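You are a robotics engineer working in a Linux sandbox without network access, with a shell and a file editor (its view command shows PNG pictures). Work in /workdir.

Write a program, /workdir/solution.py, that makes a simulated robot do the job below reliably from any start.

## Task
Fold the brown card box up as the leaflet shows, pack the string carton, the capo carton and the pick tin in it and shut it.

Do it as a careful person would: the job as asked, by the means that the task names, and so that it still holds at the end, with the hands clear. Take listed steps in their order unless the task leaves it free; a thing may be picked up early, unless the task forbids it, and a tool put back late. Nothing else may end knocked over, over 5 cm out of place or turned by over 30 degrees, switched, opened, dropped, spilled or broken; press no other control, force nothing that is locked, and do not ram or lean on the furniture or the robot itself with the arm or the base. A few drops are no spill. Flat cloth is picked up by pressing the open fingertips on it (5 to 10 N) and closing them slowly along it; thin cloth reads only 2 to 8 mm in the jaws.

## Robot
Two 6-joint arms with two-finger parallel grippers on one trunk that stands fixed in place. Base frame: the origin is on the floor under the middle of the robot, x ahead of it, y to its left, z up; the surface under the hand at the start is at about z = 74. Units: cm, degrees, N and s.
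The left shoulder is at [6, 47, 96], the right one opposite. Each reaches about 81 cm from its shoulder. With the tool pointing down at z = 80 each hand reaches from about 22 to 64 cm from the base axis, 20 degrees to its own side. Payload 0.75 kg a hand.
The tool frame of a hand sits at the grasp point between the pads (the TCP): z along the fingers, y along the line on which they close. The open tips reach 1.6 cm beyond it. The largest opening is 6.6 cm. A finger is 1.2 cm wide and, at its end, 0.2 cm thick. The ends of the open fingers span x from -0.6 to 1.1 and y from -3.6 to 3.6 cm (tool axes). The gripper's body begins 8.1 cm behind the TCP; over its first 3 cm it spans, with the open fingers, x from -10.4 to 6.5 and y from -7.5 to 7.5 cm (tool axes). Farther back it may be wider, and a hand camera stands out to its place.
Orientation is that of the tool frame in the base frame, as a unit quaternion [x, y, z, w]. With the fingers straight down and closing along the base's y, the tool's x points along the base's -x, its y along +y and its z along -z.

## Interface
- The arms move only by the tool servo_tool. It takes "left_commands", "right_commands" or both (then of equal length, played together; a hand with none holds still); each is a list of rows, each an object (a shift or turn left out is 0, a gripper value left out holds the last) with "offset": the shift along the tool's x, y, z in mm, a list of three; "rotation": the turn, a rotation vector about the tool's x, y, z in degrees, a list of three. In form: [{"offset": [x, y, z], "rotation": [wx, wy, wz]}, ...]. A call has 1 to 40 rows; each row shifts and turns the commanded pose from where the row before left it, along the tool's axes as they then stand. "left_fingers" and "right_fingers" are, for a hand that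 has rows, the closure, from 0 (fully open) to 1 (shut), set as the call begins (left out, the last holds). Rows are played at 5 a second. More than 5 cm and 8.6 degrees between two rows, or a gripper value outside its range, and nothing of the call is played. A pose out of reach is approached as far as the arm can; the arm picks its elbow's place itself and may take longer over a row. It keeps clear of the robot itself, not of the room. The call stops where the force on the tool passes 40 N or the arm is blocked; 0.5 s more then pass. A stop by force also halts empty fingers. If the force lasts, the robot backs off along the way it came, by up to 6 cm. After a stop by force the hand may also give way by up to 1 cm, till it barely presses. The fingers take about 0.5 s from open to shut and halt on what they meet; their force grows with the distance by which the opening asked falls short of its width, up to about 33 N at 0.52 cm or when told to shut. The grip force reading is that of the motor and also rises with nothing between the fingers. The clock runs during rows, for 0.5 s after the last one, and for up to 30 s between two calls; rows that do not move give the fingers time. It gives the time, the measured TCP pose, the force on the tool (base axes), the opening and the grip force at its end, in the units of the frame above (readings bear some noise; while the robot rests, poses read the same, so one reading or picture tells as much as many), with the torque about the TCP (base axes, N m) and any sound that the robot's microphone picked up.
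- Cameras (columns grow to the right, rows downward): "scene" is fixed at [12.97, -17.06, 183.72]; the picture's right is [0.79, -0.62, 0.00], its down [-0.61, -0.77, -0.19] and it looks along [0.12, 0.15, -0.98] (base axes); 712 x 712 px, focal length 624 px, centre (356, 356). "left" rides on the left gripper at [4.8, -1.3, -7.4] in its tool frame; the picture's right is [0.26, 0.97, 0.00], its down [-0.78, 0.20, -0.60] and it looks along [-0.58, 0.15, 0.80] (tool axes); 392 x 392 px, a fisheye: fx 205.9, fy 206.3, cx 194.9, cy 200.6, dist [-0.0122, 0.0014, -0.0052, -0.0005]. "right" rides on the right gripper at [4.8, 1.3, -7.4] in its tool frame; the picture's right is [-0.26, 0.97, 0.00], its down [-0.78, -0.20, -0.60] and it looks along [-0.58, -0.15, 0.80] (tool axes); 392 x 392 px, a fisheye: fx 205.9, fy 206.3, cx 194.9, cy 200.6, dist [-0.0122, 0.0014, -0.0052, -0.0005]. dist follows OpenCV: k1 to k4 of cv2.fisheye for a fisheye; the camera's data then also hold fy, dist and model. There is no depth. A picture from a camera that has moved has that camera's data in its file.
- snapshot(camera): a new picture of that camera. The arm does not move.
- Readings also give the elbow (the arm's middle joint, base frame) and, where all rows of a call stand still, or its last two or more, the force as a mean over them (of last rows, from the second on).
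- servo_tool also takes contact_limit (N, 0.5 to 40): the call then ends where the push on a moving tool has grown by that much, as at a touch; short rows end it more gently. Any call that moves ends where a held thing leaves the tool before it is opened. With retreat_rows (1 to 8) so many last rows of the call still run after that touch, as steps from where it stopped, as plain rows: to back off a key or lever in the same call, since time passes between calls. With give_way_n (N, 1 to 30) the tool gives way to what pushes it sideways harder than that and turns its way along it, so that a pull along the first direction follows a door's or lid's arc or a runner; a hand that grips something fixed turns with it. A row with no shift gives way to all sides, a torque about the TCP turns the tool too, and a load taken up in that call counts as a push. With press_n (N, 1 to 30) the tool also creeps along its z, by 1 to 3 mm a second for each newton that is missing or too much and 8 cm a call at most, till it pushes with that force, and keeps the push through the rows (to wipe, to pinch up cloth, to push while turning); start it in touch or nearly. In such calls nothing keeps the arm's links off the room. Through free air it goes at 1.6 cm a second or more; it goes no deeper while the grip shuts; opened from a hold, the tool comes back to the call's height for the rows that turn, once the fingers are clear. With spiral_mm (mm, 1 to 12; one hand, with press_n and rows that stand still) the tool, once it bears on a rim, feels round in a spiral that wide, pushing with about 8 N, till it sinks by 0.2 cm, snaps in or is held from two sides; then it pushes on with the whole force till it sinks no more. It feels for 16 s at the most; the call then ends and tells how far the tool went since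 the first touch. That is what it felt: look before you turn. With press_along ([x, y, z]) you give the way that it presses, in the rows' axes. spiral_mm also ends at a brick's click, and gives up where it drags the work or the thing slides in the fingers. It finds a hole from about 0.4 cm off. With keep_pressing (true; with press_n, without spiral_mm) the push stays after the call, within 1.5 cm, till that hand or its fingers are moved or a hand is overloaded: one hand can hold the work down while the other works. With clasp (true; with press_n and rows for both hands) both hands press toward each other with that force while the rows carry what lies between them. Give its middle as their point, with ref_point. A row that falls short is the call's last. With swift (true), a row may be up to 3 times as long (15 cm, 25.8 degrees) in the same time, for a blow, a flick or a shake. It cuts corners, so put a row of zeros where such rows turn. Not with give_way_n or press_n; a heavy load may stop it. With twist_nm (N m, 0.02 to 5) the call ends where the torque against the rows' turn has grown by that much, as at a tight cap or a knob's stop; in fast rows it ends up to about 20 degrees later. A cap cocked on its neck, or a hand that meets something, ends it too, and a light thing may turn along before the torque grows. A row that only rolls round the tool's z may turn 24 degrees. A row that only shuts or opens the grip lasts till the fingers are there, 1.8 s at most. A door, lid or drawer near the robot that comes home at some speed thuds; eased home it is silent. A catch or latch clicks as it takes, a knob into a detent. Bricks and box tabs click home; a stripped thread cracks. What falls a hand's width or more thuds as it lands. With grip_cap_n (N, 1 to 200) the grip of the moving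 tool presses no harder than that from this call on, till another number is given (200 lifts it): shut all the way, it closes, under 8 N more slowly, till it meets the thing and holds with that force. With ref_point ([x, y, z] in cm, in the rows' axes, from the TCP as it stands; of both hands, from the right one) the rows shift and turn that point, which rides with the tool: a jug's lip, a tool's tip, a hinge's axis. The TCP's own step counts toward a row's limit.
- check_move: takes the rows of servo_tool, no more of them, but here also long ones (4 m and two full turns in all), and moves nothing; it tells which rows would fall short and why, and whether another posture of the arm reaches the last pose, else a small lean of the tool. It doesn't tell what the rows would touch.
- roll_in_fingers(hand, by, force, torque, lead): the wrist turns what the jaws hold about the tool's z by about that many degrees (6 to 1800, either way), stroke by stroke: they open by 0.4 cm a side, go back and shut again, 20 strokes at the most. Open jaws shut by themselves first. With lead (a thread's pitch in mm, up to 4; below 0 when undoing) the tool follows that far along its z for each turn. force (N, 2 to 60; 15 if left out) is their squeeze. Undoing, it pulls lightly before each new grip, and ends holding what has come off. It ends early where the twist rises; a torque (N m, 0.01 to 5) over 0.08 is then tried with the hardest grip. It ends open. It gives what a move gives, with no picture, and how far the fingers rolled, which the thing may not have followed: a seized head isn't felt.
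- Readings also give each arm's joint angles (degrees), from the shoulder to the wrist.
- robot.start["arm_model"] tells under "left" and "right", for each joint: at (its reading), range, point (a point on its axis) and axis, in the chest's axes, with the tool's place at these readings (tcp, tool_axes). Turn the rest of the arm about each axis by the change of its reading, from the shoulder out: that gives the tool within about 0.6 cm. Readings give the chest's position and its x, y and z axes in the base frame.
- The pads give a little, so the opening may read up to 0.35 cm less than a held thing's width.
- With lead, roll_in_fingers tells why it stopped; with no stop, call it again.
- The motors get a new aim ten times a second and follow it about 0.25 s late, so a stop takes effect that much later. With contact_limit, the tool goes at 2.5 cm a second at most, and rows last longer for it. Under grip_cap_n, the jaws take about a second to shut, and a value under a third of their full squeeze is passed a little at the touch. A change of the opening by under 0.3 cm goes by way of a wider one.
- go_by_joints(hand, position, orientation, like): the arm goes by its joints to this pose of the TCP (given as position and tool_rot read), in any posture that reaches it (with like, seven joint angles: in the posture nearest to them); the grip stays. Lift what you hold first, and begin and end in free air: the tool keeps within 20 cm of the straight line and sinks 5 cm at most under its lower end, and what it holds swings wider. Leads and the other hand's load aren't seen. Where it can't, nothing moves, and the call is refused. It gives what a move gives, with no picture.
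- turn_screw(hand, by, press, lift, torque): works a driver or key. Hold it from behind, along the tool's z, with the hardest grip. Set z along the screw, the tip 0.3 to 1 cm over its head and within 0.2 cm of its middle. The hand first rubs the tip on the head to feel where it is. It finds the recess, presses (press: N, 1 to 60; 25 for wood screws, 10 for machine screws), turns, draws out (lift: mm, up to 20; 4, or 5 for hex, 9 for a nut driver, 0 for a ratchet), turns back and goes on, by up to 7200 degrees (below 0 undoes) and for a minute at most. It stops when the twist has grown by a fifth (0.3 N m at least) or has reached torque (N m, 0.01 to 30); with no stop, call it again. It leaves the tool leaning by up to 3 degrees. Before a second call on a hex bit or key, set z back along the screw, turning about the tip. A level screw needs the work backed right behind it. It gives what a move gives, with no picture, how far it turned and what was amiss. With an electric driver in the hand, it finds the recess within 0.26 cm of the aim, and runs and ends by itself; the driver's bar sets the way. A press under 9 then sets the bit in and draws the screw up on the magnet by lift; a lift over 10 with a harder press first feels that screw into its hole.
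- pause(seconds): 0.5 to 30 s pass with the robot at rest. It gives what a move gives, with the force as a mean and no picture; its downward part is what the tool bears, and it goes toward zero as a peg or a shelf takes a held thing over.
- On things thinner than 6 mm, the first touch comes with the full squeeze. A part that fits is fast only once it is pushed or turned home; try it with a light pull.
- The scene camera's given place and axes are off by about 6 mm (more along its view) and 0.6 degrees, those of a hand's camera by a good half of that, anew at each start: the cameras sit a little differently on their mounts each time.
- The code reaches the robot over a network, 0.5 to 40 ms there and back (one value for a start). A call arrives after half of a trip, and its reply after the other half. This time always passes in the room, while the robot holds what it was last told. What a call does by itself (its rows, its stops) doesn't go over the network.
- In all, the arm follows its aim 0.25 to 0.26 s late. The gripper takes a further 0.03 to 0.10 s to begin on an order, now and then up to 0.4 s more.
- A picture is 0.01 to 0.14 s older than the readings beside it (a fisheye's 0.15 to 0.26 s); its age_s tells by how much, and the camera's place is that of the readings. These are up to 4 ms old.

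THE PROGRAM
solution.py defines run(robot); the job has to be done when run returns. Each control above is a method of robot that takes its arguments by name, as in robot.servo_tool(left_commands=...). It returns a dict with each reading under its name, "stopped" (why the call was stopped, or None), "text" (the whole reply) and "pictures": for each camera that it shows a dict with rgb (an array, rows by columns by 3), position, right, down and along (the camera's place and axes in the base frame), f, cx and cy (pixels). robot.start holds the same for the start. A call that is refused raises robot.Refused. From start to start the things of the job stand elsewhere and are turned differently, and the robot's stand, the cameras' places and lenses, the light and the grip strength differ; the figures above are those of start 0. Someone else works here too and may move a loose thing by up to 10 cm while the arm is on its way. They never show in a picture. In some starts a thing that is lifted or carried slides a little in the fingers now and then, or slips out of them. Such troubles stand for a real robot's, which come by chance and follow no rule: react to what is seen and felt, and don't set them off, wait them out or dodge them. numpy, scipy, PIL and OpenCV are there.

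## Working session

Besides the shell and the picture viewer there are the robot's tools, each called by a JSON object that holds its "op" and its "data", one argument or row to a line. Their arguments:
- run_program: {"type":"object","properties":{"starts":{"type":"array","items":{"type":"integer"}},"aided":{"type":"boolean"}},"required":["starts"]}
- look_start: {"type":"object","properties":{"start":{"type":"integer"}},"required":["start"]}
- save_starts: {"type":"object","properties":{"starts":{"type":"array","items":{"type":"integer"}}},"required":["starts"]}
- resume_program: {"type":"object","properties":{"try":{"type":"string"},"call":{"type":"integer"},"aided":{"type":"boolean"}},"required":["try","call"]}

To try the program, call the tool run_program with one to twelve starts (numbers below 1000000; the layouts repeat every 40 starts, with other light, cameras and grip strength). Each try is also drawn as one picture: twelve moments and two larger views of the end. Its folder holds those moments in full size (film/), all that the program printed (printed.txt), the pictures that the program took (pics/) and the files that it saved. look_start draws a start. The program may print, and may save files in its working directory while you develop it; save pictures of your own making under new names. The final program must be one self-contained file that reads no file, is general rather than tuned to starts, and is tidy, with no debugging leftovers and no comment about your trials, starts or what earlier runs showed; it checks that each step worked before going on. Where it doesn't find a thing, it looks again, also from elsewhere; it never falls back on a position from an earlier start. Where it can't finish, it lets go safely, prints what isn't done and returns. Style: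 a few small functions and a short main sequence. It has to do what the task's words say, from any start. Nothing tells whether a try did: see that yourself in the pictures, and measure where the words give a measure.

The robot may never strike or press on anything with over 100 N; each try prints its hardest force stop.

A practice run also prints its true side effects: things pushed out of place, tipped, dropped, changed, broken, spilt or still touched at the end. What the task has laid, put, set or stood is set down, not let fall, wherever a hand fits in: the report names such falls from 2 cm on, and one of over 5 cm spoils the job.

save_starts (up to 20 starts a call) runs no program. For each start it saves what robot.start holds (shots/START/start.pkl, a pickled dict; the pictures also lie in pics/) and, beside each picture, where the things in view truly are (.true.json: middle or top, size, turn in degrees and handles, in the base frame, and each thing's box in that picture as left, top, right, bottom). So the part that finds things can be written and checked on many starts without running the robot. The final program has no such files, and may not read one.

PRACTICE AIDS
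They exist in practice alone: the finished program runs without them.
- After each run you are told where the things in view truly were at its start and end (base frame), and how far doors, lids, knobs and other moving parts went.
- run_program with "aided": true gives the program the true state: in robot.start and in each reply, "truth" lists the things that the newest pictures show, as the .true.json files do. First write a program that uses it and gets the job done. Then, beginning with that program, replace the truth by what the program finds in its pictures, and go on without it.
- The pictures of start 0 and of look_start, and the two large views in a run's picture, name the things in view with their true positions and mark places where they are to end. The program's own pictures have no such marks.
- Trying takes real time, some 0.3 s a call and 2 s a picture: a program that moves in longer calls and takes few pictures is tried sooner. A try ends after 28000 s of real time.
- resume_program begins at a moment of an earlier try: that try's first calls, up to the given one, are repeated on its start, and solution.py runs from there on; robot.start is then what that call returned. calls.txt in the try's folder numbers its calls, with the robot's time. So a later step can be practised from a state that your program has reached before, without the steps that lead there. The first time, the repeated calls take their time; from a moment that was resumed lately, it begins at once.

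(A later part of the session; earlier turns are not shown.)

```bash
cd /workdir && cat >> t30.py <<'E'
print('--- caught (squeeze after first roll >0)')
def table2(label,f,bins,sel=lambda r:True):
    R=[r for r in rows if sel(r)]
    x=np.array([f(r) for r in R]);ok=np.array([r[13]>0 for r in R])
    print(label,' '.join(f'[{lo},{hi}):{ok[(x>=lo)&(x<hi)].sum()}/{((x>=lo)&(x<hi)).sum()}' for lo,hi in zip(bins,bins[1:])))
table2('outer at press',lambda r:r[4][0],[-1,.3,.4,.5,.6,.7,.8,2])
table2('outer level',lambda r:r[6][0],[-1,-.2,-.1,0,.1,.2,.3,.4,.5,2])
table2('squeeze cl',lambda r:r[9],[0,1,2,3,4,6,8,12,40])
table2('squeeze lv',lambda r:r[11],[0,1,2,3,4,6,8,12,40])
table2('height diff',lambda r:r[6][3]-r[6][2],[0,.15,.2,.25,.3,.35,.4,1])
from collections import Counter
print(Counter((r[0],r[1],r[2]) for r in rows if r[13]==0))
for r in rows:
    if r[13]==0 and not r[0].startswith('082_start25'): print(r[0],r[1],r[2],*[np.round(q,2) for q in r[4:8]],r[8:])
E
python3 t30.py | sed -n '/--- caught/,$p' | cut -c1-260 | head -70
```

```text
--- caught (squeeze after first roll >0)
outer at press [-1,0.3):5/6 [0.3,0.4):14/18 [0.4,0.5):43/54 [0.5,0.6):94/116 [0.6,0.7):121/143 [0.7,0.8):85/94 [0.8,2):23/26
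outer level [-1,-0.2):2/3 [-0.2,-0.1):6/7 [-0.1,0):31/31 [0,0.1):67/77 [0.1,0.2):111/121 [0.2,0.3):94/106 [0.3,0.4):46/62 [0.4,0.5):14/26 [0.5,2):14/24
squeeze cl [0,1):5/10 [1,2):10/17 [2,3):30/44 [3,4):28/43 [4,6):88/98 [6,8):105/113 [8,12):108/119 [12,40):11/13
squeeze lv [0,1):53/91 [1,2):35/42 [2,3):46/49 [3,4):35/36 [4,6):77/82 [6,8):69/79 [8,12):67/74 [12,40):3/4
height diff [0,0.15):0/0 [0.15,0.2):0/0 [0.2,0.25):3/3 [0.25,0.3):324/380 [0.3,0.35):58/74 [0.35,0.4):0/0 [0.4,1):0/0
Counter({('082_start25', 'far wing', 'L'): 17, ('070_start14', 'near wing', 'L'): 3, ('071_start24', 'far side', 'L'): 3, ('071_start35', 'far side', 'L'): 3, ('074_start36', 'near wing', 'R'): 3, ('082_start1', 'far wing', 'R'): 3, ('070_start31', 'far wing',
070_start14 near wing L [ 0.44 -1.1   0.03  0.31] [ 0.2  -0.46  0.03  0.24] [ 0.22 -0.42  0.03  0.31] [-0.4  -0.06  1.62  0.23] (5.21, 3, 5.2, 2, 4.44, 0, 3.78, 0)
070_start14 near wing L [ 0.63 -0.93  0.06  0.34] [ 0.4  -0.11  0.05  0.26] [ 0.41 -0.1   0.05  0.32] [-0.07  0.22  1.61  0.23] (5.07, 2, 5.07, 1, 4.48, 0, 3.74, 0)
070_start14 near wing L [ 0.65 -0.83  0.05  0.34] [0.64 0.03 0.06 0.27] [0.65 0.1  0.05 0.33] [0.   0.35 1.59 0.22] (5.16, 4, 5.1, 2, 4.42, 0, 3.66, 0)
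070_start15 far wing R [ 0.59 -0.97 -0.27  0.  ] [ 0.   -0.69 -0.24  0.  ] [ 0.   -0.68 -0.28  0.02] [-0.72 -0.56  1.43  0.05] (5.24, 8, 5.24, 7, 4.61, 0, 3.66, 0)
070_start18 far side L [ 0.53 -0.65 -0.09  0.25] [ 0.39  0.02 -0.08  0.18] [ 0.39  0.2  -0.05  0.25] [-0.1   0.36  1.76  0.2 ] (5.67, 3, 5.5, 0, 5.08, 0, 5.6, 0)
070_start2 near side L [ 0.67 -0.62 -0.14  0.17] [ 0.09 -0.53 -0.12  0.19] [ 0.06 -0.55 -0.11  0.16] [-1.07 -0.26  1.66  0.21] (5.93, 8, 5.91, 8, 4.73, 0, 4.02, 0)
070_start31 far wing R [ 0.43 -1.05 -0.18  0.1 ] [ 0.03 -0.81 -0.19  0.07] [ 0.02 -0.61 -0.18  0.09] [-0.71 -0.53  1.54  0.18] (5.39, 10, 5.18, 4, 4.58, 0, 3.67, 0)
070_start31 far wing R [ 0.57 -0.86 -0.2   0.14] [ 0.34 -0.21 -0.2   0.07] [ 0.36 -0.12 -0.17  0.12] [-0.11  0.13  1.52  0.15] (5.11, 2, 5.04, 0, 4.52, 0, 3.66, 0)
071_start13 near side L [ 0.69 -0.59 -0.09  0.19] [ 0.34 -0.06 -0.1   0.15] [ 0.34  0.08 -0.11  0.17] [0.28 0.12 2.05 0.27] (5.71, 6, 5.57, 2, 5.74, 0, 6.26, 0)
071_start19 far side L [ 0.57 -0.72 -0.21  0.08] [ 0.12 -0.5  -0.21  0.07] [ 0.12 -0.51 -0.22  0.07] [-0.85 -0.44  1.7   0.15] (5.93, 13, 5.93, 12, 5.13, 0, 4.21, 0)
071_start21 far wing R [ 0.49 -0.98 -0.21  0.09] [ 0.2  -0.68 -0.17  0.09] [ 0.22 -0.58 -0.19  0.1 ] [-0.63 -0.35  1.49  0.14] (5.44, 10, 5.36, 7, 4.48, 0, 3.55, 0)
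071_start24 far side L [ 0.52 -0.71 -0.1   0.25] [ 0.34  0.04 -0.08  0.18] [ 0.39  0.23 -0.08  0.23] [-0.11  0.49  1.63  0.18] (5.61, 3, 5.47, 0, 4.92, 0, 4.19, 0)
071_start24 far side L [ 0.61 -0.59 -0.08  0.28] [ 0.51  0.24 -0.09  0.15] [ 0.53  0.34 -0.06  0.23] [-0.    0.56  1.65  0.18] (5.58, 1, 5.5, 0, 4.96, 0, 4.13, 0)
071_start24 far side L [ 0.55 -0.66 -0.06  0.28] [ 0.39  0.03 -0.07  0.18] [ 0.38  0.19 -0.08  0.19] [-0.2   0.38  1.64  0.19] (5.66, 3, 5.49, 0, 4.94, 0, 4.17, 0)
071_start24 near wing R [ 0.85 -0.63 -0.16  0.14] [ 0.45 -0.13 -0.16  0.1 ] [ 0.43 -0.1  -0.15  0.13] [-0.11  0.16  1.52  0.15] (5.14, 2, 5.09, 1, 4.5, 0, 5.03, 0)
071_start35 far side L [ 0.52 -0.72  0.07  0.36] [ 0.27 -0.14  0.06  0.29] [0.29 0.01 0.06 0.34] [-0.45  0.14  1.73  0.28] (5.71, 3, 5.59, 0, 4.93, 0, 4.17, 0)
071_start35 far side L [ 0.56 -0.59  0.05  0.38] [0.39 0.07 0.06 0.29] [0.44 0.15 0.09 0.39] [-0.28  0.32  1.7   0.26] (5.62, 1, 5.6, 0, 4.91, 0, 4.2, 0)
071_start35 far side L [ 0.73 -0.49  0.05  0.36] [0.58 0.33 0.07 0.29] [0.63 0.41 0.07 0.39] [0.07 0.64 1.78 0.31] (5.55, 1, 5.53, 0, 4.96, 0, 4.21, 0)
071_start35 far wing R [ 0.36 -1.17 -0.17  0.11] [ 0.1  -1.01 -0.17  0.1 ] [ 0.1  -0.84 -0.16  0.13] [-0.86 -0.69  1.54  0.16] (5.67, 12, 5.5, 10, 4.59, 0, 3.71, 0)
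071_start8 far side L [ 0.34 -0.87 -0.21  0.1 ] [ 0.12 -0.48 -0.2   0.09] [ 0.14 -0.39 -0.22  0.08] [-0.7  -0.22  1.62  0.12] (5.91, 8, 5.84, 7, 5.04, 0, 4.2, 0)
072_start41 far side L [ 0.48 -0.74 -0.15  0.21] [ 0.31  0.06 -0.13  0.14] [ 0.3   0.11 -0.13  0.17] [-0.35  0.3   1.58  0.16] (5.56, 0, 5.5, 0, 4.87, 0, 4.16, 0)
072_start43 far side L [ 0.68 -0.56 -0.07  0.22] [ 0.35 -0.01 -0.06  0.19] [ 0.37  0.15 -0.1   0.18] [-0.44  0.04  1.77  0.43] (5.66, 2, 5.53, 0, 5.0, 0, 5.62, 0)
072_start45 far wing R [ 0.79 -0.73 -0.21  0.07] [ 0.25 -0.48 -0.21  0.08] [ 0.25 -0.48 -0.21  0.08] [-0.63 -0.37  1.47  0.1 ] (5.29, 5, 5.29, 5, 4.5, 0, 3.7, 0)
072_start56 far side L [ 0.32 -0.95 -0.13  0.14] [-0.09 -0.57 -0.12  0.12] [-0.1  -0.57 -0.14  0.12] [-1.13 -0.51  1.67  0.2 ] (5.78, 6, 5.78, 6, 4.9, 0, 4.09, 0)
072_start56 far wing R [ 0.59 -0.88 -0.1   0.21] [ 0.37 -0.23 -0.11  0.15] [ 0.39 -0.08 -0.12  0.18] [-0.22  0.13  1.54  0.21] (5.16, 2, 5.03, 0, 4.4, 0, 3.61, 0)
072_start56 far wing R [ 0.7  -0.86 -0.1   0.17] [ 0.24 -0.5  -0.1   0.15] [ 0.28 -0.28 -0.12  0.15] [-0.45 -0.16  1.55  0.2 ] (5.3, 7, 5.11, 0, 4.47, 0, 3.59, 0)
072_start63 near side L [ 0.59 -0.67 -0.16  0.11] [-0.29 -0.47 -0.15  0.11] [-0.42 -0.52 -0.18  0.11] [-1.12 -0.55  1.62  0.14] (5.49, 0, 5.41, 0, 4.96, 0, 4.41, 3)
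072_start66 far wing R [ 0.83 -0.73 -0.17  0.09] [ 0.22 -0.51 -0.14  0.12] [ 0.25 -0.53 -0.15  0.14] [-0.71 -0.45  1.57  0.2 ] (5.29, 5, 5.33, 4, 4.5, 0, 3.6, 0)
072_start79 far side L [ 0.45 -0.83 -0.09  0.21] [ 0.11 -0.51 -0.09  0.18] [ 0.12 -0.46 -0.11  0.16] [-1.2  -0.48  1.62  0.2 ] (5.93, 9, 5.89, 7, 4.79, 0, 4.0, 0)
072_start79 far wing R [ 0.53 -0.84 -0.16  0.13] [ 0.39 -0.41 -0.13  0.15] [ 0.4  -0.35 -0.13  0.16] [-0.43 -0.12  1.5   0.17] (5.35, 5, 5.31, 4, 4.45, 0, 3.57, 0)
073_start47 near side L [ 0.66 -0.58 -0.2   0.09] [ 0.04 -0.46 -0.15  0.12] [ 0.02 -0.49 -0.16  0.12] [-0.97 -0.22  1.68  0.18] (5.81, 5, 5.81, 5, 4.79, 0, 4.11, 0)
073_start47 near side L [ 0.48 -0.79 -0.19  0.13] [ 0.08 -0.57 -0.18  0.1 ] [ 0.04 -0.53 -0.19  0.1 ] [-0.09 -0.65  2.09  0.16] (5.96, 8, 5.88, 8, 6.17, 0, 4.14, 0)
073_start47 near wing R [ 0.77 -0.73 -0.14  0.23] [ 0.79  0.15 -0.13  0.12] [ 0.78  0.18 -0.14  0.14] [0.07 0.47 1.41 0.14] (5.19, 2, 5.16, 1, 4.34, 0, 3.61, 0)
073_start50 far wing R [ 0.7  -0.89 -0.18  0.06] [ 0.2  -0.63 -0.21  0.03] [ 0.19 -0.63 -0.24  0.02] [-0.72 -0.78  1.59  0.1 ] (5.38, 7, 5.38, 6, 4.85, 0, 3.59, 0)
073_start50 far wing R [ 0.38 -1.13 -0.25  0.04] [ 0.02 -1.01 -0.26  0.03] [ 0.01 -1.01 -0.28  0.03] [-1.33 -0.67  1.33  0.1 ] (5.59, 10, 5.58, 11, 4.08, 0, 3.56, 0)
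073_start51 far side L [ 0.57 -0.66 -0.13  0.23] [ 0.46  0.13 -0.12  0.14] [ 0.47  0.25 -0.17  0.11] [-0.27  0.4   1.58  0.13] (5.63, 1, 5.53, 0, 4.85, 0, 4.04, 0)
073_start51 far wing R [ 0.59 -0.87 -0.09  0.22] [ 0.33 -0.24 -0.1   0.17] [ 0.35 -0.18 -0.08  0.23] [-0.38  0.06  1.5   0.22] (5.13, 0, 5.09, 0, 4.31, 0, 3.52, 0)
073_start51 far wing R [ 0.47 -0.99 -0.12  0.19] [ 0.2  -0.5  -0.11  0.15] [ 0.2  -0.31 -0.1   0.18] [-0.46 -0.15  1.57  0.22] (5.25, 4, 5.06, 0, 4.45, 0, 3.58, 0)
073_start51 near wing R [ 0.55 -0.94 -0.13  0.17] [ 0.13 -0.68 -0.12  0.17] [ 0.1  -0.69 -0.13  0.16] [-0.64 -0.29  1.55  0.2 ] (5.37, 6, 5.34, 6, 4.42, 0, 3.74, 0)
073_start53 near wing R [ 0.68 -0.86 -0.09  0.14] [ 0.14 -0.56 -0.05  0.16] [ 0.12 -0.55 -0.11  0.15] [-0.69 -0.46  1.58  0.2 ] (5.25, 6, 5.22, 6, 4.53, 0, 3.67, 0)
073_start57 far side L [ 0.66 -0.6   0.04  0.37] [0.51 0.18 0.05 0.3 ] [0.53 0.26 0.07 0.35] [-0.26  0.34  1.72  0.27] (5.64, 3, 5.58, 0, 4.92, 0, 4.15, 0)
073_start63 far wing R [ 0.48 -1.02 -0.09  0.19] [ 0.05 -0.63 -0.07  0.17] [ 0.04 -0.46 -0.14  0.14] [-0.82 -0.47  1.5   0.2 ] (5.24, 7, 5.06, 1, 4.4, 0, 3.73, 0)
073_start63 far wing R [ 0.59 -0.9  -0.11  0.23] [ 0.38 -0.19 -0.1   0.17] [ 0.38 -0.13 -0.13  0.18] [-0.32 -0.04  1.52  0.17] (5.13, 1, 5.07, 0, 4.48, 0, 3.64, 0)
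074_start25 far side R [ 0.74 -0.55 -0.12  0.11] [ 0.09 -0.27 -0.15  0.09] [ 0.09 -0.29 -0.19  0.1 ] [-1.06 -0.43  1.57  0.15] (5.66, 5, 5.68, 6, 4.88, 0, 4.2, 0)
074_start32 far wing R [ 0.46 -1.08 -0.15  0.14] [ 0.06 -0.92 -0.15  0.13] [ 0.08 -0.88 -0.18  0.11] [-1.12 -0.71  1.47  0.15] (5.54, 9, 5.52, 9, 4.34, 0, 3.44, 0)
074_start36 far wing R [ 0.67 -0.82 -0.24  0.07] [ 0.34 -0.5  -0.23  0.06] [ 0.34 -0.43 -0.25  0.06] [-0.55 -0.36  1.48  0.11] (5.4, 9, 5.33, 8, 4.57, 0, 3.65, 0)
074_start36 near wing R [ 0.8  -0.68 -0.09  0.24] [ 0.76  0.14 -0.12  0.12] [ 0.74  0.19 -0.13  0.14] [0.18 0.55 1.48 0.16] (5.17, 3, 5.11, 1, 4.39, 0, 3.65, 0)
074_start36 near wing R [ 0.74 -0.76 -0.11  0.2 ] [ 0.5  -0.07 -0.12  0.12] [ 0.51 -0.04 -0.13  0.15] [-0.02  0.33  1.48  0.16] (5.13, 3, 5.11, 1, 4.4, 0, 3.65, 0)
074_start36 near wing R [ 0.65 -0.87 -0.12  0.21] [ 0.65  0.02 -0.11  0.14] [ 0.66  0.1  -0.12  0.16] [0.01 0.39 1.47 0.16] (5.19, 4, 5.12, 3, 4.37, 0, 3.7, 0)
074_start38 flap R [ 0.7  -0.89 -0.07  0.28] [ 0.64  0.01 -0.08  0.2 ] [ 0.65  0.05 -0.05  0.24] [0.06 0.36 1.48 0.18] (5.08, 2, 5.05, 1, 4.34, 0, 3.54, 0)
082_start1 far wing R [ 0.62 -0.89 -0.07  0.23] [ 0.26 -0.28 -0.07  0.18] [ 0.28 -0.18 -0.1   0.2 ] [-0.36 -0.11  1.54  0.21] (5.09, 1, 5.02, 0, 4.5, 0, 3.64, 0)
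082_start1 far wing R [ 0.46 -1.01 -0.07  0.26] [ 0.23 -0.35 -0.06  0.21] [ 0.24 -0.32 -0.09  0.2 ] [-0.54 -0.22  1.54  0.21] (5.14, 0, 5.11, 0, 4.43, 0, 3.71, 0)
082_start1 far wing R [ 0.69 -0.77 -0.05  0.23] [ 0.39 -0.26 -0.07  0.18] [ 0.4  -0.11 -0.1   0.18] [-0.3   0.03  1.55  0.22] (5.2, 3, 5.07, 0, 4.43, 0, 3.71, 0)
082_start34 far wing R [ 0.29 -1.19 -0.24  0.06] [ 0.11 -0.79 -0.22  0.06] [ 0.12 -0.78 -0.23  0.05] [-1.07 -0.81  1.44  0.12] (5.46, 11, 5.46, 11, 4.49, 0, 3.63, 0)
082_start5 far wing R [ 0.68 -0.9  -0.18  0.08] [ 0.13 -0.71 -0.19  0.09] [ 0.12 -0.69 -0.19  0.1 ] [-0.91 -0.58  1.48  0.13] (5.39, 7, 5.37, 6, 4.43, 0, 3.58, 0)
```

```bash
cd /workdir && ./L 082_start22 | awk '$1>=360 && $1<=376 || /SNAG 37/' | cut -c1-220; echo; ./L 082_start34 | awk '$1>=158 && $1<=176 || /SNAG 17/' | cut -c1-220
```

```text
360 gauge:1097 R[3.24 26.15 12.02][-3.32 26.19 12.] e[-0.05 0.17 0.01] F[0 0 -5] w6.56/0 L[11.4 -23.63 23.96] e[-0.09 0.12 0.1] F[-5 5 0] w0.00/6  
362 LOOK gauge:1098 n=573 moved[-0.05  0.13 -0.81] err[-0.63  0.65  0.52] fw 97.2/96.7 cpu2.9 
363 withdraw:622 R[4.4 26.74 23.81][3.43 33.23 23.81] e[0.12 0.05 -0.05] F[1 0 -4] w6.56/0  
365 LOOK shift_box:801 n=514 moved[-0.01  0.11  0.02] err[-0.64  0.76  0.54] cpu1.4 
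366 slide_box:785 L[2.99 -4.37 1.12] e[-0.01 0.11 -0.02] F[-1 1 2] w0.00/6 R[2.95 25.99 1.35] e[-0.04 -0.02 0.21] F[-1 0 2] w0.03/17  
368 LOOK slide_box:786 n=263 moved[-0.02 -0.13 -0.01] err[-0.66  0.63  0.53] cpu2.6 
369 press:330 L[3.01 -4.7  0.2] e[0.02 -0.07 0.07] F[0 0 12] w0.00/7 R[3.11 25.97 0.18] e[0.11 0.1 0.04] F[0 -1 9] w0.03/17  
370 press:333 L[3.02 -4.69 0.19] e[0.  0.  -0.01] F[1 -2 14] w0.00/6 R[3.1 25.97 0.18] e[-0.01 0.  -0.] F[-1 -2 13] w0.03/17  
371 drag:778 L[3.51 -2.79 0.22] e[0. 0. 0.] F[0 -1 1] w0.00/6 R[-2.67 27.2  0.27] e[0. 0. 0.] F[0 0 2] w0.03/0   box(39.6,0.4,181,0)
  SNAG 371 Snag('stopped in row 13 (right hand): the force on the tool passed its limit at 40 N (the readings are from after the stop); the commanded pose is now ['fold_up:1074', 'shift_box:805', 'slide_box:790']
372 release:296 L[3.52 -2.78 0.22] e[0.01 0.  0.] F[1 -1 1] w0.00/6  
373 release:297 L[3.52 -2.78 0.22] e[0.01 0.  0.] F[0 -1 1] w0.00/6  
374 back_off:1392 L[3.57 -2.88 3.91] e[0.03 -0.08 -0.31] F[1 -2 -5] w0.00/6  
375 back_off:1392 L[3.58 -2.89 7.63] e[0.01 -0.02 -0.28] F[0 0 -4] w0.00/6  
376 back_off:1392 L[3.62 -2.9 11.28] e[0.04 -0.03 -0.36] F[1 0 -4] w0.00/6  

158 rise:338 L[1.94 -4.78 2.15] e[-0.46 -0.26 0.03] F[-2 2 -4] w0.00/6 R[-0.4 26.05 2.12] e[-0.32 0.04 0.01] F[0 -1 -4] w0.00/0   box(38.7,1.7,174,0)
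159 withdraw:622 L[10.94 -24.24 23.86] e[-0. -0. -0.] F[-4 4 0] w0.00/6 R[5.55 29.42 23.99] e[-0.2 -0.09 0.13] F[0 0 -4] w0.00/0  
160 pinch_rim:1007 L[8.95 -5.44 6.87][15.56 -5.41 6.91] e[-0.08 0.08 -0.11] F[0 0 3] w6.61/0  
162 LOOK pinch_rim:1008 n=433 moved[ 0.13 -0.04 -0.25] err[-0.01  0.08  0.24] cpu1.0 
163 pinch_rim:1011 L[8.79 -5.58 0.97][15.39 -5.57 0.7] e[-0.19 -0.07 0.04] F[-1 1 2] w6.61/0  
164 settle:327 L[8.93 -5.53 0.93][15.53 -5.52 0.65] e[-0.04 -0.02 -0.01] F[-1 -1 2] w6.61/0  
165 press:330 L[9.01 -5.64 0.14][15.6 -5.64 -0.14] e[0.03 -0.13 -0.] F[3 -5 11] w6.60/0  
166 press:333 L[9.  -5.64 0.13][15.6 -5.64 -0.15] e[-0.  0.  -0.01] F[-1 -1 17] w6.61/0  
167 pinch_rim:1014 L[9.47 -5.59 0.13][15.29 -5.61 -0.14] e[0.08 0.05 -0.01] F[1 0 18] w5.83/8   box(38.4,1.7,175,0)
168 prise:1029 L[9.46 -5.6  0.13][15.28 -5.61 -0.14] e[-0.01 -0.09 0.05] F[2 1 22] w5.83/8  
169 prise:1030 L[9.41 -5.56 0.17][14.85 -5.57 1.9] e[-0.1 -0.05 0.05] F[10 -7 25] w5.70/13  ns=23
170 prise:1031 L[9.94 -5.55 0.17][14.04 -5.53 2.94] e[0. 0. 0.] F[-7 6 1] w4.94/0  ns=11 box(38.6,1.6,174,0)
  SNAG 170 Snag('stopped in row 8 (left hand): the force on the tool passed its limit at 40 N (the readings are from after the stop); the commanded pose is now t ['fold_up:1078', 'prise:1031', 'move:289']
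171 release:296 L[9.94 -5.55 0.18][14.04 -5.53 2.93] e[0. -0. -0.] F[-5 5 1] w4.94/0  
172 release:297 L[9.49 -5.36 0.19][14.88 -5.36 3.79] e[0.2 0.18 0.44] F[-5 5 5] w6.48/0   box(39.0,1.4,174,0)
173 back_off:1392 L[8.43 -5.46 3.86][13.92 -5.49 7.42] e[0.12 -0.12 0.] F[2 0 -3] w6.54/0  
174 back_off:1392 L[7.5 -5.47 7.45][13.02 -5.53 10.96] e[0.19 -0.04 -0.1] F[0 0 -4] w6.54/0  
175 release:296 R[5.5 29.19 24.45] e[0.02 0.01 0.03] F[-1 0 -1] w0.00/0  
176 release:297 R[5.5 29.19 24.45] e[0.02 0.01 0.03] F[0 0 1] w0.00/0  
```

```bash
cd /workdir && sed -n 215,392p src/c_job.py
```

```text
LOOKOUTS = [(30, 27, 98), (32, 46, 96), (44, 34, 96), (36, 12, 98)]


def find(job, item):
    """Looks for a thing from one place after another; gives the arm that is nearer to it."""
    for view in LOOKOUTS:
        if not all(near(arm.aim, arm.own(*view), 1, 3) for arm in job.arms):
            job.travel({arm: arm.own(*view) for arm in job.arms}, jaws=dict.fromkeys(job.arms, 2 * JAW))
        if any(item.locate(job.picture(arm)) for arm in (None, *job.arms)):
            return min(job.arms, key=lambda arm: span(arm, item.place))
    raise Snag(f"the {item.name} isn't seen")


def upstanding(box):
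    rim = box.placed(box.part, box.rim)
    return rim[rim[:, 2] > TABLE + 1]


def tug(job, arm, item):
    """Draws a thing that lies awkwardly to where the hand can stand upright over it and the jaws have room."""
    def cost(goal):
        room = np.linalg.norm((np.linspace(item.place, goal, 6)[:, None] - others)[..., :2], axis=-1).min(1)
        return np.linalg.norm(goal - item.place) + np.maximum(0, 9.5 - room) @ [0, 4, 4, 4, 4, 30]
    others = np.array([*upstanding(job.box), *(other.place for other in job.goods if other is not item)])
    widest = max(45, abs(item.place[1]))
    places = grid(np.arange(33, 60), np.arange(-widest, widest + 0.1), TABLE + item.half).reshape(-1, 3)
    goal = min((p for p in places if 28 < span(arm, p) < 52), key=cost)
    lean = 28 * unit(goal - item.place)[:2]
    job.travel({arm: hand(frame(), item.place + 6 * UP, (-1, 0), lean)}, jaws={arm: 2 * JAW})
    item.locate(job.picture(arm), item.place)
    T = hand(frame(), item.place + item.half * UP, (-1, 0), lean)
    job.move({arm: [shifted(T, 4 * UP)]}, wait=1, jaws={arm: 0})
    job.move({arm: [shifted(T, 1.2 * UP)]})
    job.settle(arm, 0.25)
    job.press({arm: T}, 5)
    drag(job, {arm: [shifted(arm.aim, goal - item.place)]}, 5)
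    job.rise(arm)
    item.pose = frame(item.pose[:3, :3], goal)


GRIP_HEIGHT = 0.5


def grasp(arm, item):
    """The grip that keeps the wrist off its stop and, far out, turns the hand's bulky side away from the leaflet."""
    stop, wanted = heading(item.place - shoulder(arm.side)), 180 if item.place[0] < FAR else -45 * SIGN[arm.side]
    yaws = np.arange(0, 360, 30) if item.round else heading(item.pose[:, 0]) + np.array([0, 180])
    yaw = max(yaws, key=lambda a: cs(a - wanted)[0] - 3 * (cs(a - stop)[0] > 0.97))
    return hand(frame(), (*item.place[:2], TABLE + GRIP_HEIGHT), cs(yaw))


def jaws_fit(box, arm, item, half=4.2):
    x, y, _ = np.abs(apply(np.linalg.inv(grasp(arm, item)), upstanding(box))).T
    return not np.any((x < 1.5) & (y < half))


def handy(box, arm, item):
    return 23 < span(arm, item.place) < 57 and item.place[0] > 28 and jaws_fit(box, arm, item, 5.2)


def pick(job, arm, item):
    if not handy(job.box, arm, item):
        tug(job, arm, item)
    job.travel({arm: shifted(grasp(arm, item), 8 * UP)}, jaws={arm: 2 * JAW}, wait=0.2)
    expect(item.locate(job.picture(arm), item.place), f"the {item.name} isn't under the hand")
    expect(jaws_fit(job.box, arm, item), f"the {item.name} lies too close to a wall")
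    job.travel({arm: shifted(grasp(arm, item), 2.5 * UP)}, height=6)
    job.settle(arm)
    job.move({arm: [grasp(arm, item)]}, pace=1.2)
    expect(near(arm.pose, arm.aim, 0.9, 6), f"the fingers don't get down beside the {item.name}")
    job.grip(arm, 0, 18, wait=1.2)
    expect(held(arm, item), f"the {item.name} isn't in the hand")


def held(arm, item):
    return abs(arm.width - item.width + 0.25) < 0.5


def put(job, arm, item, T, height):
    job.travel({arm: shifted(T, (height - 1) * UP)}, height=height)
    job.settle(arm, 0.3)
    trim = arm.trim
    job.move({arm: [T]}, pace=1.0, wait=0.4)
    expect(held(arm, item), f"the {item.name} slipped from the hand")
    expect(near(arm.pose, T, 1, 5), f"something is in the way of the {item.name}")
    if arm.pose[2, 3] < T[2, 3] + 0.4:
        job.settle(arm, 0.3)
    job.grip(arm, arm.width + 0.9, wait=0.6)
    arm.trim = trim
    job.rise(arm, by=9)


@contextmanager
def carrying(job, arm, item):
    """Picks a thing up, and puts it back if what follows goes wrong."""
    pick(job, arm, item)
    try:
        yield
    except Snag:
        if held(arm, item):
            put(job, arm, item, grasp(arm, item), 7.5)
        raise


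def clearance(job, points):
    """How far these points stay from what the blank and the hand at its front will sweep."""
    start, first, middle = job.box.pose, job.station("close"), job.station("middle")
    poses = [slid(start, u * slide(start, first)) for u in np.linspace(0, 1, 6)] + [middle, job.station("turned")]
    areas = [apply(T, job.box.rim) for T in poses] + [apply(middle, grid([-9, -1], [-37, -20], 0).reshape(-1, 3))]
    hulls = [cv2.convexHull(np.float32(area[:, :2])) for area in areas]
    return min(-cv2.pointPolygonTest(hull, tuple(point[:2]), True) for hull in hulls for point in points)


def free_place(job, arm, item):
    def cost(T):
        crowd = sum(max(0, 10 - np.linalg.norm(T[:3, 3] - other.place)) for other in job.goods if other is not item)
        tight = max(0, 2.5 - clearance(job, apply(T, item.rim[::4])))
        return gap(T, item.pose)[0] + 20 * (crowd + tight + strain(arm, T[:3, 3]))
    return min((frame(rz(0 if x < FAR else 90), (x, y * SIGN[arm.side], TABLE + item.half))
                for x in range(33, 56, 2) for y in (33, 37, 41, 44) if x < FAR or y > 40), key=cost)


def make_room(job):
    """Sets aside whatever lies where the box will be folded."""
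    look(job, job.lead)
    arms = [find(job, item) for item in job.goods]
    for arm, item in zip(arms, job.goods):
        if clearance(job, apply(item.pose, item.rim[::4])) < 1.5:
            job.withdraw()
            with carrying(job, arm, item):
                item.pose = free_place(job, arm, item)
                put(job, arm, item, grasp(arm, item), 3.5)


TRAY, OPEN_LID = (-8, 8), (8, 32)


def lies_on(box, stretch, point):
    x, y, _ = apply(np.linalg.inv(box.pose), point)
    return abs(x) < 9.5 and stretch[0] < y < stretch[1]


def hold_front_wall(job):
    hold(job, job.lead, (0, -8.45, 5.5), -35, 8, (0, -1))


def leave_front_wall(job):
    job.rise(job.lead, by=0.7)
    job.move({job.lead: [job.at(0, -14, 9, -35, (0, -1))]})
    job.withdraw()


def pack(job, item):
    """Lays a thing in the box. One that has slipped into it is taken up again, if the hand can get at it."""
    def spot(z):
        end = 1 if arm is job.rear else -1
        return job.at(item.spot[0], 0.3 + end * item.spot[1], z, 0, (0, end))
    shift_box(job, "turned")
    box, arm = job.box, find(job, item)
    if not handy(box, arm, item) and lies_on(box, TRAY, item.place):
        return
    if not handy(box, arm, item) and lies_on(box, OPEN_LID, item.place):
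        hold_front_wall(job)
        tug(job, job.rear, item)
        leave_front_wall(job)
    with carrying(job, arm, item):
        job.travel({arm: spot(7)}, height=7, wait=0.2)
        look(job, arm)
        put(job, arm, item, spot(CARD / 2 + GRIP_HEIGHT), 7)
    expect(any(lies_on(box, TRAY, place) for place in item.patches(job.picture(arm))), f"the {item.name} isn't in the box")


# ---------------------------------------------------------------- folding

def crease(box, name):
    """A frame on a flat panel's crease, with x pointing out along the panel, and the panel's length."""
```

```bash
cd /workdir && ./L 082_start22 11 | cut -c1-230 | head -70; grep -n "class Item" -A75 src/b_see.py
```

```text
--- 11 pack capo carton
526 withdraw:622 R[9.86 24.29 24.28][10.27 30.04 24.26] e[0.05 -0.07 0.41] F[-6 -4 1] w5.77/0  
528 LOOK shift_box:801 n=490 moved[-0.02  0.14  0.23] err[-0.72  0.71  1.21] cpu1.1 
527 locate capo carton scene False
528 locate capo carton left False
529 locate capo carton right True [ 54.9  -41.31  74.88] 91 err [-0.2   0.69] 1
530 pick:872 R[-16.91 43.87  8.79][-10.36 43.46  8.78] e[0.04 0.22 0.42] F[10 1 1] w6.56/0  
531 locate capo carton right True [ 55.06 -41.04  74.88] 90 err [-0.04  0.96] 0
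532 pick:875 R[-17.27 43.63  3.21][-10.73 43.1  3.21] e[-0.15 0.19 0.35] F[-2 -1 2] w6.56/0  
533 settle:327 R[-17.13 43.49  2.92][-10.58 43.01  2.91] e[0.  0.07 0.05] F[-3 0 2] w6.56/0  
534 pick:877 R[-17.03 43.43  0.37][-10.49 42.98  0.38] e[0.09 0.02 0.02] F[-2 0 2] w6.56/0  
535 pick:879 R[-15.73 43.33  0.33][-11.85 43.07  0.33] e[0.06 0.02 -0.02] F[0 0 4] w3.89/16  
536 pack:1550 R[-3.57 27.25 6.86][-1.57 30.59 6.87] e[0.09 0.17 -0.04] F[7 4 0] w3.89/16   capo[ 43.  -28.5  81.6]y-27
537 pack:1551 R[-4.01 24.71 6.85][-1.17 30.65 6.85] e[0.09 0.1 -0.06] F[7 3 1] w6.59/0  flap=60 capo[ 44.5 -27.2  75.1]y2
DROPPED capo carton 29.0 [-4.34 28.6   0.96] yaw 2.0 tilt 0
  SNAG 539 Slip('dev drop') ['pack:1555']
540 release:296 L[6.04 -26.39 24.08] e[0.04 0.01 0.01] F[2 -2 0] w0.00/7  
541 release:297 L[6.02 -26.38 24.1] e[0.02 0.02 0.03] F[2 -1 -2] w0.00/6  
542 release:296 R[-4.05 24.63 6.83][-1.23 30.59 6.85] e[-0.01 -0.03 -0.02] F[2 1 1] w6.59/0  
543 release:297 R[-4.05 24.63 6.83][-1.23 30.59 6.85] e[-0.01 -0.03 -0.02] F[2 1 0] w6.59/0  
544 back_off:1392 R[-3.87 24.72 10.83][-1.11 30.71 10.87] e[0.14 0.1 0.01] F[0 0 -5] w6.59/0  
545 back_off:1395 L[6.04 -26.5  23.89] e[-0.1  0.01 0.03] F[0 -1 3] w0.00/7  
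547 back_off:1395 R[9.9 23.92 23.86][10.38 30.49 23.85] e[0.03 -0.14 -0.] F[-6 -4 1] w6.59/0  
550 LOOK shift_box:801 n=497 moved[-0.01 -0.01  0.03] err[-0.73  0.7   1.25] cpu1.5 
549 locate capo carton scene True [ 44.2  -26.66  74.88] 3 err [-0.3   0.54] 1
551 hold:999 L[0.02 -8.52 6.3] e[0.02 -0.07 -0.2] F[0 -1 2] w0.00/6  
552 press:330 L[-0.06 -8.32 5.64] e[-0.06 0.12 0.14] F[3 -3 11] w0.00/6   box(38.8,0.2,183,0)
553 press:333 L[-0.08 -8.3  5.63] e[-0.01 0.02 -0.01] F[4 -4 13] w0.00/7  
554 tug:837 R[-4.43 25.06 7.8][-3.62 31.09 5.27] e[0.04 0.03 -0.2] F[2 -1 2] w6.59/0  
555 locate capo carton right True [ 44.31 -26.37  74.88] 2 err [-0.19  0.93] 1
556 tug:840 R[-4.56 27.03 5.77][-4.32 28.88 4.99] e[-0.24 0.2 -0.22] F[7 2 1] w2.02/0  
557 tug:841 R[-4.36 27.95 2.65] e[-0.15 0.19 -0.15] F[-2 0 2] w0.00/6  
558 settle:327 R[-4.02 27.68 2.72] e[0.17 -0.08 -0.1] F[-1 -1 0] w0.00/6  
559 press:330 R[-4.1 27.73 2.3] e[0.08 -0.02 0.68] F[10 5 19] w0.00/6  
560 press:333 R[-4.11 27.72 2.34] e[-0.  -0.01 0.03] F[6 3 11] w0.00/6  
561 drag:778 R[-15.07 47.92  1.56] e[0.29 0.67 -0.75] F[14 -3 3] w0.00/6  flap=38 box(38.9,0.0,184,0) stri[35.6 -2.8 75.2]y94 capo[ 45.4 -27.8  75.1]y4
562 rise:338 R[-15.31 48.03  3.7] e[-0.23 0.1  0.15] F[-15  3 -4] w0.00/6  
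563 rise:338 L[0.18 -8.34 5.95] e[0.28 -0.14 -0.36] F[1 -1 -5] w0.00/6  
564 leave_front_wall:957 L[0.05 -13.97  8.94] e[0.06 0.03 -0.06] F[-5 4 -4] w0.00/7  fw=94
565 withdraw:622 L[5.92 -26.43 23.95] e[-0.2  0.09 0.09] F[0 -1 -4] w0.00/6 R[10.09 27.3 24.08] e[-0.03 -0.02 0.22] F[0 2 -4] w0.00/6  
566 pick:872 R[-15.54 43.94  8.51][-15.32 50.54  8.5] e[0.04 -0.04 0.14] F[11 -1 0] w6.61/0  
567 locate capo carton right False
  SNAG 567 Snag("the capo carton isn't under the hand") ['pack:1541', 'pack:974', '__enter__:141']
568 release:296 L[5.72 -26.24 24.41] e[-0.13 0.13 0.36] F[0 -2 -3] w0.00/6  
569 release:297 L[5.7 -26.23 24.43] e[-0.15 0.14 0.38] F[-1 -2 -3] w0.00/6  
570 release:296 R[-15.53 43.95  8.66][-15.3  50.56  8.66] e[0.04 -0.  0.14] F[12 -1 0] w6.61/0  
571 release:297 R[-15.55 43.95  8.67][-15.32 50.56  8.67] e[0.02 -0.  0.15] F[11 0 0] w6.61/0  
572 back_off:1392 R[-15.53 43.85 12.77][-15.33 50.46 12.75] e[0.02 -0.1  0.09] F[2 -1 -4] w6.61/0  
573 back_off:1395 L[5.91 -26.5  24.08] e[-0.2  0.03 0.22] F[-5 3 1] w0.00/6  
575 back_off:1395 R[10.07 23.79 23.99][10.54 30.38 24.02] e[0.18 -0.25 0.14] F[0 1 -4] w6.61/0  
578 LOOK shift_box:801 n=504 moved[ 0.2  -0.24  0.47] err[-0.63  0.76  0.72] cpu1.7 
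577 locate capo carton scene True [ 45.09 -27.3   74.88] 5 err [-0.31  0.5 ] 1
579 hold:999 L[-0.15 -8.41 6.49] e[-0.15 0.04 -0.01] F[-2 1 3] w0.00/6  
580 press:330 L[-0.1 -8.41 5.63] e[-0.1  0.03 0.13] F[2 -3 11] w0.00/6  
581 press:333 L[-0.11 -8.38 5.61] e[-0.01 0.02 -0.02] F[1 -4 12] w0.00/6  
582 tug:837 R[-4.69 25.54 7.77][-3.82 31.58 5.24] e[0.21 0.01 -0.24] F[6 3 2] w6.61/0   box(39.0,0.0,184,0)
583 locate capo carton right True [ 45.16 -26.81  74.88] 4 err [-0.24  0.99] 0
584 tug:840 R[-5.17 27.12 5.78][-4.94 28.82 5.05] e[-0.44 -0.08 -0.19] F[5 2 1] w1.87/0  
585 tug:841 R[-4.86 28.01 2.76] e[-0.25 -0.04 -0.05] F[-2 0 3] w0.00/0  
586 settle:327 R[-4.61 28.01 2.74] e[-0.  -0.03 -0.07] F[-10 -2 -4] w0.00/0  
587 press:330 R[-4.53 28.06 2.29] e[0.08 0.04 0.68] F[10 4 19] w0.00/0  
588 press:333 R[-4.54 28.05 2.31] e[-0.01 -0.02 0.02] F[-3 1 12] w0.00/0  
589 drag:778 R[-14.45 47.98  1.48] e[0.37 0.8 -0.82] F[13 -3 3] w0.00/0  flap=33 box(39.2,-0.5,185,0) stri[35.9 -3.4 75.2]y95 capo[ 46.2 -28.3  75.1]y5
590 rise:338 R[-14.48 48.21  3.27] e[-0.04 0.22 -0.2] F[-10  3 -4] w0.00/0  
591 rise:338 L[0.02 -8.58 5.69] e[0.05 -0.1 -0.22] F[-3 2 -5] w0.00/6  
592 leave_front_wall:957 L[-0.14 -14.   9.] e[-0.14 -0.  -0.] F[-5 5 -3] w0.00/6  fw=92
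593 withdraw:622 L[5.87 -26.85 23.87] e[-0.2 -0.02 0.01] F[0 -2 -5] w0.00/6 R[10.81 27.04 23.77] e[0.28 0.04 -0.09] F[-1 1 -4] w0.00/0  
594 pick:872 R[-14.58 43.97  8.25][-14.59 50.56  8.23] e[0.32 0.11 -0.12] F[10 -1 1] w6.59/0  
595 locate capo carton right False
  SNAG 595 Snag("the capo carton isn't under the hand") ['pack:1541', 'pack:974', '__enter__:141']
217:class Item(Thing):
218-    """A thing to pack, gripped across its own y. spot: its x in the box, and its y toward the arm that brings it."""
219-    blur = 2.0
220-
221-    def __init__(self, name, colour, outline, spot):
222-        super().__init__({name: (None, (0, 0), (1, 0), outline)}, 1.75, vivid)
223-        self.name, self.colour, self.spot = name, colour, spot
224-        self.length, self.width = np.ptp(outline, axis=0)
225-        self.round = self.length - self.width < 0.5
226-
227-    @property
228-    def place(self):
229-        return self.pose[:3, 3]
230-
231-    def patches(self, picture, cell=0.5):
232-        """Places on the table that show the thing's colour, the strongest first."""
233-        table = grid(np.arange(18, 78, cell), np.arange(-68, 68, cell), TABLE + self.half)
234-        share = picture.sample(self.colour, table) * picture.shows(table)
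235-        blob = cv2.GaussianBlur(share, (0, 0), 1.5 / cell) - cv2.GaussianBlur(share, (0, 0), 4 / cell)
236-        peaks = (blob == cv2.dilate(blob, np.ones((15, 15)))) & (blob > 0.02)
237-        return table[peaks][np.argsort(-blob[peaks])]
238-
239-    def locate(self, picture, *expected):
240-        """Looks for the thing's shape where its colour shows, and then where it is expected."""
241-        known = self.pose
242-        for place in (*self.patches(picture)[:4], *expected):
243-            self.pose = frame(origin=place)
244-            search(self, picture, 5.1, [0] if self.round else range(0, 180, 6), cell=0.3)
245-            if fit_thing(self, [picture]) > 0.6 * len(self.rim) and np.linalg.norm(self.place - place) < self.length / 2 + 1.2:
246-                return True
247-        self.pose = known
248-        return False
249-
250-
251-def goods():
252-    return [Item("string carton", purple, mirrored([(4.78, -2.53), (4.78, 2.53)]), (3.5, 2.3)),
253-            Item("capo carton", green, mirrored([(4.28, -2.03), (4.28, 2.03)]), (-3.7, 2.7)),
254-            Item("pick tin", red, [2.63 * np.array(cs(a)) for a in range(0, 360, 15)], (-2.4, 4.8))]
```

```bash
cd /workdir && sed -n '/^class Arm/,$p' src/a_kin.py; sed -n 1,95p src/c_job.py
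```

```text
class Arm:
    """Turns true poses and wanted pushes into rows, allowing for the joints' offsets, sag, friction and give."""

    def __init__(self, side, reading):
        self.side, self.offset, self.shift = side, np.zeros(6), np.zeros(3)
        self.mount = self.drawn_mount = np.linalg.inv(read_pose(reading, side)) @ camera_pose(reading["pictures"][side])
        self.read(reading)
        self.restart()

    def read(self, reading):
        self.joints = inverse(self.side, read_pose(reading, self.side))
        self.width, self.squeeze = reading[self.side + "_gripper_width"], reading[self.side + "_finger_force"]

    @property
    def pose(self):
        return self.true_pose(self.joints)

    def true_pose(self, q):
        return shifted(forward(self.side, q + self.offset), self.shift)

    def joints_for(self, T):
        return inverse(self.side, shifted(T, -self.shift)) - self.offset

    def own(self, x, y, z, facing=180, lean=(0, 0)):
        """A pose given for the left arm, mirrored for the right."""
        return hand(frame(np.diag([1, SIGN[self.side], 1])), (x, y, z), cs(facing), lean)

    @property
    def home(self):
        return self.own(30, 27, 98)

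    def restart(self):
        self.way, self.trim, self.push = np.zeros(6), np.zeros(6), np.zeros(3)
        self.lead = -SAG * load(self.side, self.joints)
        self.guess_command()

    def guess_command(self):
        self.command, self.guessed = forward(self.side, self.joints + self.lead), True
        self.stay()

    def stay(self):
        self.aim, self.goal = self.pose, self.joints

    def step(self, aim, push):
        q = self.joints_for(aim)
        self.way = np.clip(self.way + (q - self.goal) / 0.1, -1, 1)
        self.aim, self.goal, self.push = aim, q, push
        weight, J = load(self.side, q), jacobian(self.side, q)
        torque = 0.573 * J[:3].T @ push + J[3:].T @ np.cross(aim[:3, :3] @ TIP, push) / 100
        self.lead = (DRAG + DRAG_PER_LOAD * np.abs(weight)) * self.way - SAG * weight + GIVE * torque + self.trim
        D = np.linalg.inv(self.command) @ forward(self.side, q + self.lead)
        v = np.r_[rotvec(D[:3, :3]), D[:3, 3]]
        v /= max(1, np.linalg.norm(v[:3]) / 8.4, np.linalg.norm(v[3:]) / 4.9)
        self.command = self.command @ nudge(v)
        return {"offset": list(10 * v[3:]), "rotation": list(v[:3])}


class Rig:
    """Both arms and the three cameras."""

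    def __init__(self, robot):
        self.robot, self.heard, self.pictures = robot, "", {}
        self.arms = [Arm(side, robot.start) for side in SIGN]
        self.scene_pose = camera_pose(robot.start["pictures"]["scene"])

    def take(self, reading):
        self.heard, self.pictures = self.heard + reading["text"], {}
        for arm in self.arms:
            arm.read(reading)

    def picture(self, arm=None):
        name = arm.side if arm else "scene"
        if name not in self.pictures:
            cam = self.robot.snapshot(camera=name)["pictures"][name]
            self.pictures[name] = Picture(cam, arm.pose @ arm.mount if arm else self.scene_pose)
        return self.pictures[name]

    def play(self, rows, **options):
        fell_short = False
        for i in range(0, max(map(len, rows.values())), 40):
            reading = self.robot.servo_tool(**{arm.side + "_commands": r[i:i + 40] for arm, r in rows.items()}, **options)
            self.take(reading)
            if reading["stopped"]:
                self.resume(rows)
                raise (Slip if "left the tool" in reading["stopped"] else Snag)(reading["stopped"])
            fell_short = fell_short or "out of reach" in reading["text"]
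        if fell_short:
            close = all(near(arm.pose, arm.aim, 1, 4) for arm in rows)
            for arm in rows:
                arm.guess_command()
            expect(close, "a pose is out of reach")

    def resume(self, stopped):
        """A stop makes both arms stay where they are; one that was holding something down takes its push up again."""
        for arm in self.arms:
            aim, push = arm.aim, arm.push
            arm.restart()
            if arm not in stopped and push.any():
                self.move({arm: [(aim, push)]})

    def move(self, paths, pace=3.0, wait=0.0, jaws=None, **options):
        """Plays each arm's poses, or (pose, push) pairs, in step. pace: cm a row; wait: s; jaws: each arm's opening."""
        paths = {arm: [w if isinstance(w, tuple) else (w, np.zeros(3)) for w in path] for arm, path in paths.items()}
        rows = {arm: [] for arm in paths}
        for i in range(max(map(len, paths.values()))):
            legs = {arm: (arm.aim, arm.push, *path[min(i, len(path) - 1)]) for arm, path in paths.items()}
            n = 1 + int(max(max(gap(A, B)[0] / pace, np.linalg.norm(G - F) / 4,
                                np.linalg.norm(attitude(arm.side, A) - attitude(arm.side, B)) / min(6.5, 5 * pace))
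                            for arm, (A, F, B, G) in legs.items()))
            for arm, (A, F, B, G) in legs.items():
                rows[arm] += [arm.step(between(arm.side, A, B, j / n), F + (G - F) * j / n) for j in range(1, n + 1)]
        for arm, width in (jaws or {}).items():
            options[arm.side + "_fingers"] = float(np.clip(1 - width / (2 * JAW), 0, 1))
        self.play({arm: r + [{}] * round(5 * wait) for arm, r in rows.items()}, **options)

    def grip(self, arm, width, force=20, wait=1.0):
        self.move({arm: [(arm.aim, arm.push)]}, wait=wait, jaws={arm: width}, grip_cap_n=force)

    def release(self, arm, width=2 * JAW):
        arm.stay()
        self.move({arm: [arm.aim]}, wait=0.2)
        self.grip(arm, width, wait=0.6)

    def travel(self, goals, height=8, **options):
        """Goes to each arm's goal, keeping the fingertips so high over the table and the hand clear of the leaflet."""
        def over(T):
            return shifted(T, max(0, TABLE + height + JAW * abs(T[2, 1]) - apply(T, TIP)[2]) * UP)

        def drawn_in(arm, T):
            out = (T[:3, 3] - shoulder(arm.side)) * [1, 1, 0]
            return shifted(T, min(0, FAR - T[0, 3]) * out / out[0])

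        def way(arm, A, B):
            return [A, B] if near(A, B, 6, 20) else [A, drawn_in(arm, A), drawn_in(arm, B), B]
        self.move({arm: way(arm, over(arm.aim), over(T)) + [T] for arm, T in goals.items()}, **options)

    def swing(self, arm, aim):
        """Goes by the joints, after which the robot's commanded pose is known exactly."""
        q = arm.joints_for(aim)
        command = forward(arm.side, q - SAG * load(arm.side, q))
        self.take(self.robot.go_by_joints(hand=arm.side, position=list(command[:3, 3]),
                                          orientation=list(Rot.from_matrix(command[:3, :3]).as_quat())))
        arm.restart()
        arm.command, arm.aim, arm.goal, arm.guessed = command, aim, q, False

    def settle(self, arm, within=0.12):
        for _ in range(3):
            if near(arm.pose, arm.aim, within, 5 * within):
                break
            arm.trim = arm.trim + np.clip(0.8 * (arm.goal - arm.joints), -1, 1)
            arm.goal = arm.joints
            self.play({arm: [arm.step(arm.aim, arm.push), {}]})

    def press(self, goals, force):
        self.move({arm: [(T, -3 * UP)] for arm, T in goals.items()}, pace=0.4, wait=0.2)
        for arm in goals:
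            arm.stay()
        self.move({arm: [(arm.aim, -force * UP)] for arm in goals})

    def rise(self, *arms, by=2):
        for arm in arms:
            arm.stay()
        self.move({arm: [shifted(arm.aim, min(by, 2) * UP), shifted(arm.aim, by * UP)] for arm in arms}, pace=1.5)


# ---------------------------------------------------------------- keeping track

STATIONS = {"close": (34.7, 3, 174), "middle": (38.7, 1.8, 174), "turned": (38, 0.5, 186)}


class Job(Rig):
    """The rig and what it knows of the things. lead is the arm at the box's front, rear the one at its lid."""

    def __init__(self, robot):
        super().__init__(robot)
        self.box, self.goods = Thing(blank_panels(), CARD, brown), goods()
        self.lead, self.rear = self.arms

    def station(self, name):
        x, y, yaw = STATIONS[name]
        return frame(np.diag([1, SIGN[self.lead.side], 1])) @ frame(rz(yaw), (x, y, TABLE + CARD / 2))

    def other(self, arm):
        return self.rear if arm is self.lead else self.lead

    def at(self, x, y, z, lean=0, facing=(1, 0), finger=0):
        """A pose in the box's frame; the hand leans toward the lid."""
        return hand(self.box.pose, (x, y, z), facing, (0, lean), (0, finger))

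    def withdraw(self, **options):
        away = {arm: arm.home for arm in self.arms if not near(arm.aim, arm.home, 1, 3)}
        if away:
            self.travel(away, pace=4, **options)
        for arm in self.arms:
            if arm.guessed:
                self.swing(arm, arm.home)


def locate_box(box, pictures, hinges):
    """Tries the box's known place, and wherever else in its surroundings a picture seems to show it."""
    pose, angles = box.pose, box.angles
    best = (fit_thing(box, pictures, hinges), box.pose, box.angles)
    for picture in pictures:
        box.pose, box.angles = pose, angles
        search(box, picture, 13, range(-30, 31, 3))
        if not near(box.pose, best[1], 1.2, 4):
            count = fit_thing(box, pictures, hinges)
            if count > 1.2 * best[0]:
                best = (count, box.pose, box.angles)
    count, box.pose, box.angles = best
    return count


def look(job, arm, states=({},)):
    """Finds the box anew, and takes over the hinge angles, of those offered, that the pictures bear out best."""
    def score(state):
        box.angles = {**seen, **state}
        return support(box, pictures)
    box, pictures = job.box, [job.picture(), job.picture(arm)]
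    pose, angles = box.pose, box.angles
    hinges = [name for name, angle in angles.items() if angle or name in states[0]]
    for _ in range(3):
        before = box.pose
        count, seen = locate_box(box, pictures, hinges), box.angles
        if states[0]:
            box.angles = {**seen, **max(states, key=score)}
            count = fit_thing(box, pictures, hinges)
        if not states[0] or near(box.pose, before, 1, 3):
            break
    if count < (80 if near(box.pose, pose, 2, 6) else 180):
        box.pose, box.angles = pose, angles
        raise Snag("the box isn't seen")
    box.angles = {**angles, **{name: box.angles[name] for name in states[0]}}


def confirm(job, arm, states=({},)):
    """Refines the box's place just before a hand touches it."""
    pose = job.box.pose
    look(job, arm, states)
    expect(near(job.box.pose, pose, 1.5, 5), "the box has moved")


def span(arm, point):
    return np.linalg.norm((point - shoulder(arm.side))[:2])


def strain(arm, point):
    """How far a point lies outside the part of the table on which the arm works well upright."""
    return max(0, 31 - point[0], 25 - span(arm, point), span(arm, point) - 55)


def easiest(arm, poses, rows):
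    spots = [(x, y, CARD / 2) for y in rows for x in (3, 0, 6, -3, -6)]
    return min(spots, key=lambda spot: sum(strain(arm, apply(T, spot)) for T in poses))


# ---------------------------------------------------------------- calibrating on the flat blank
```

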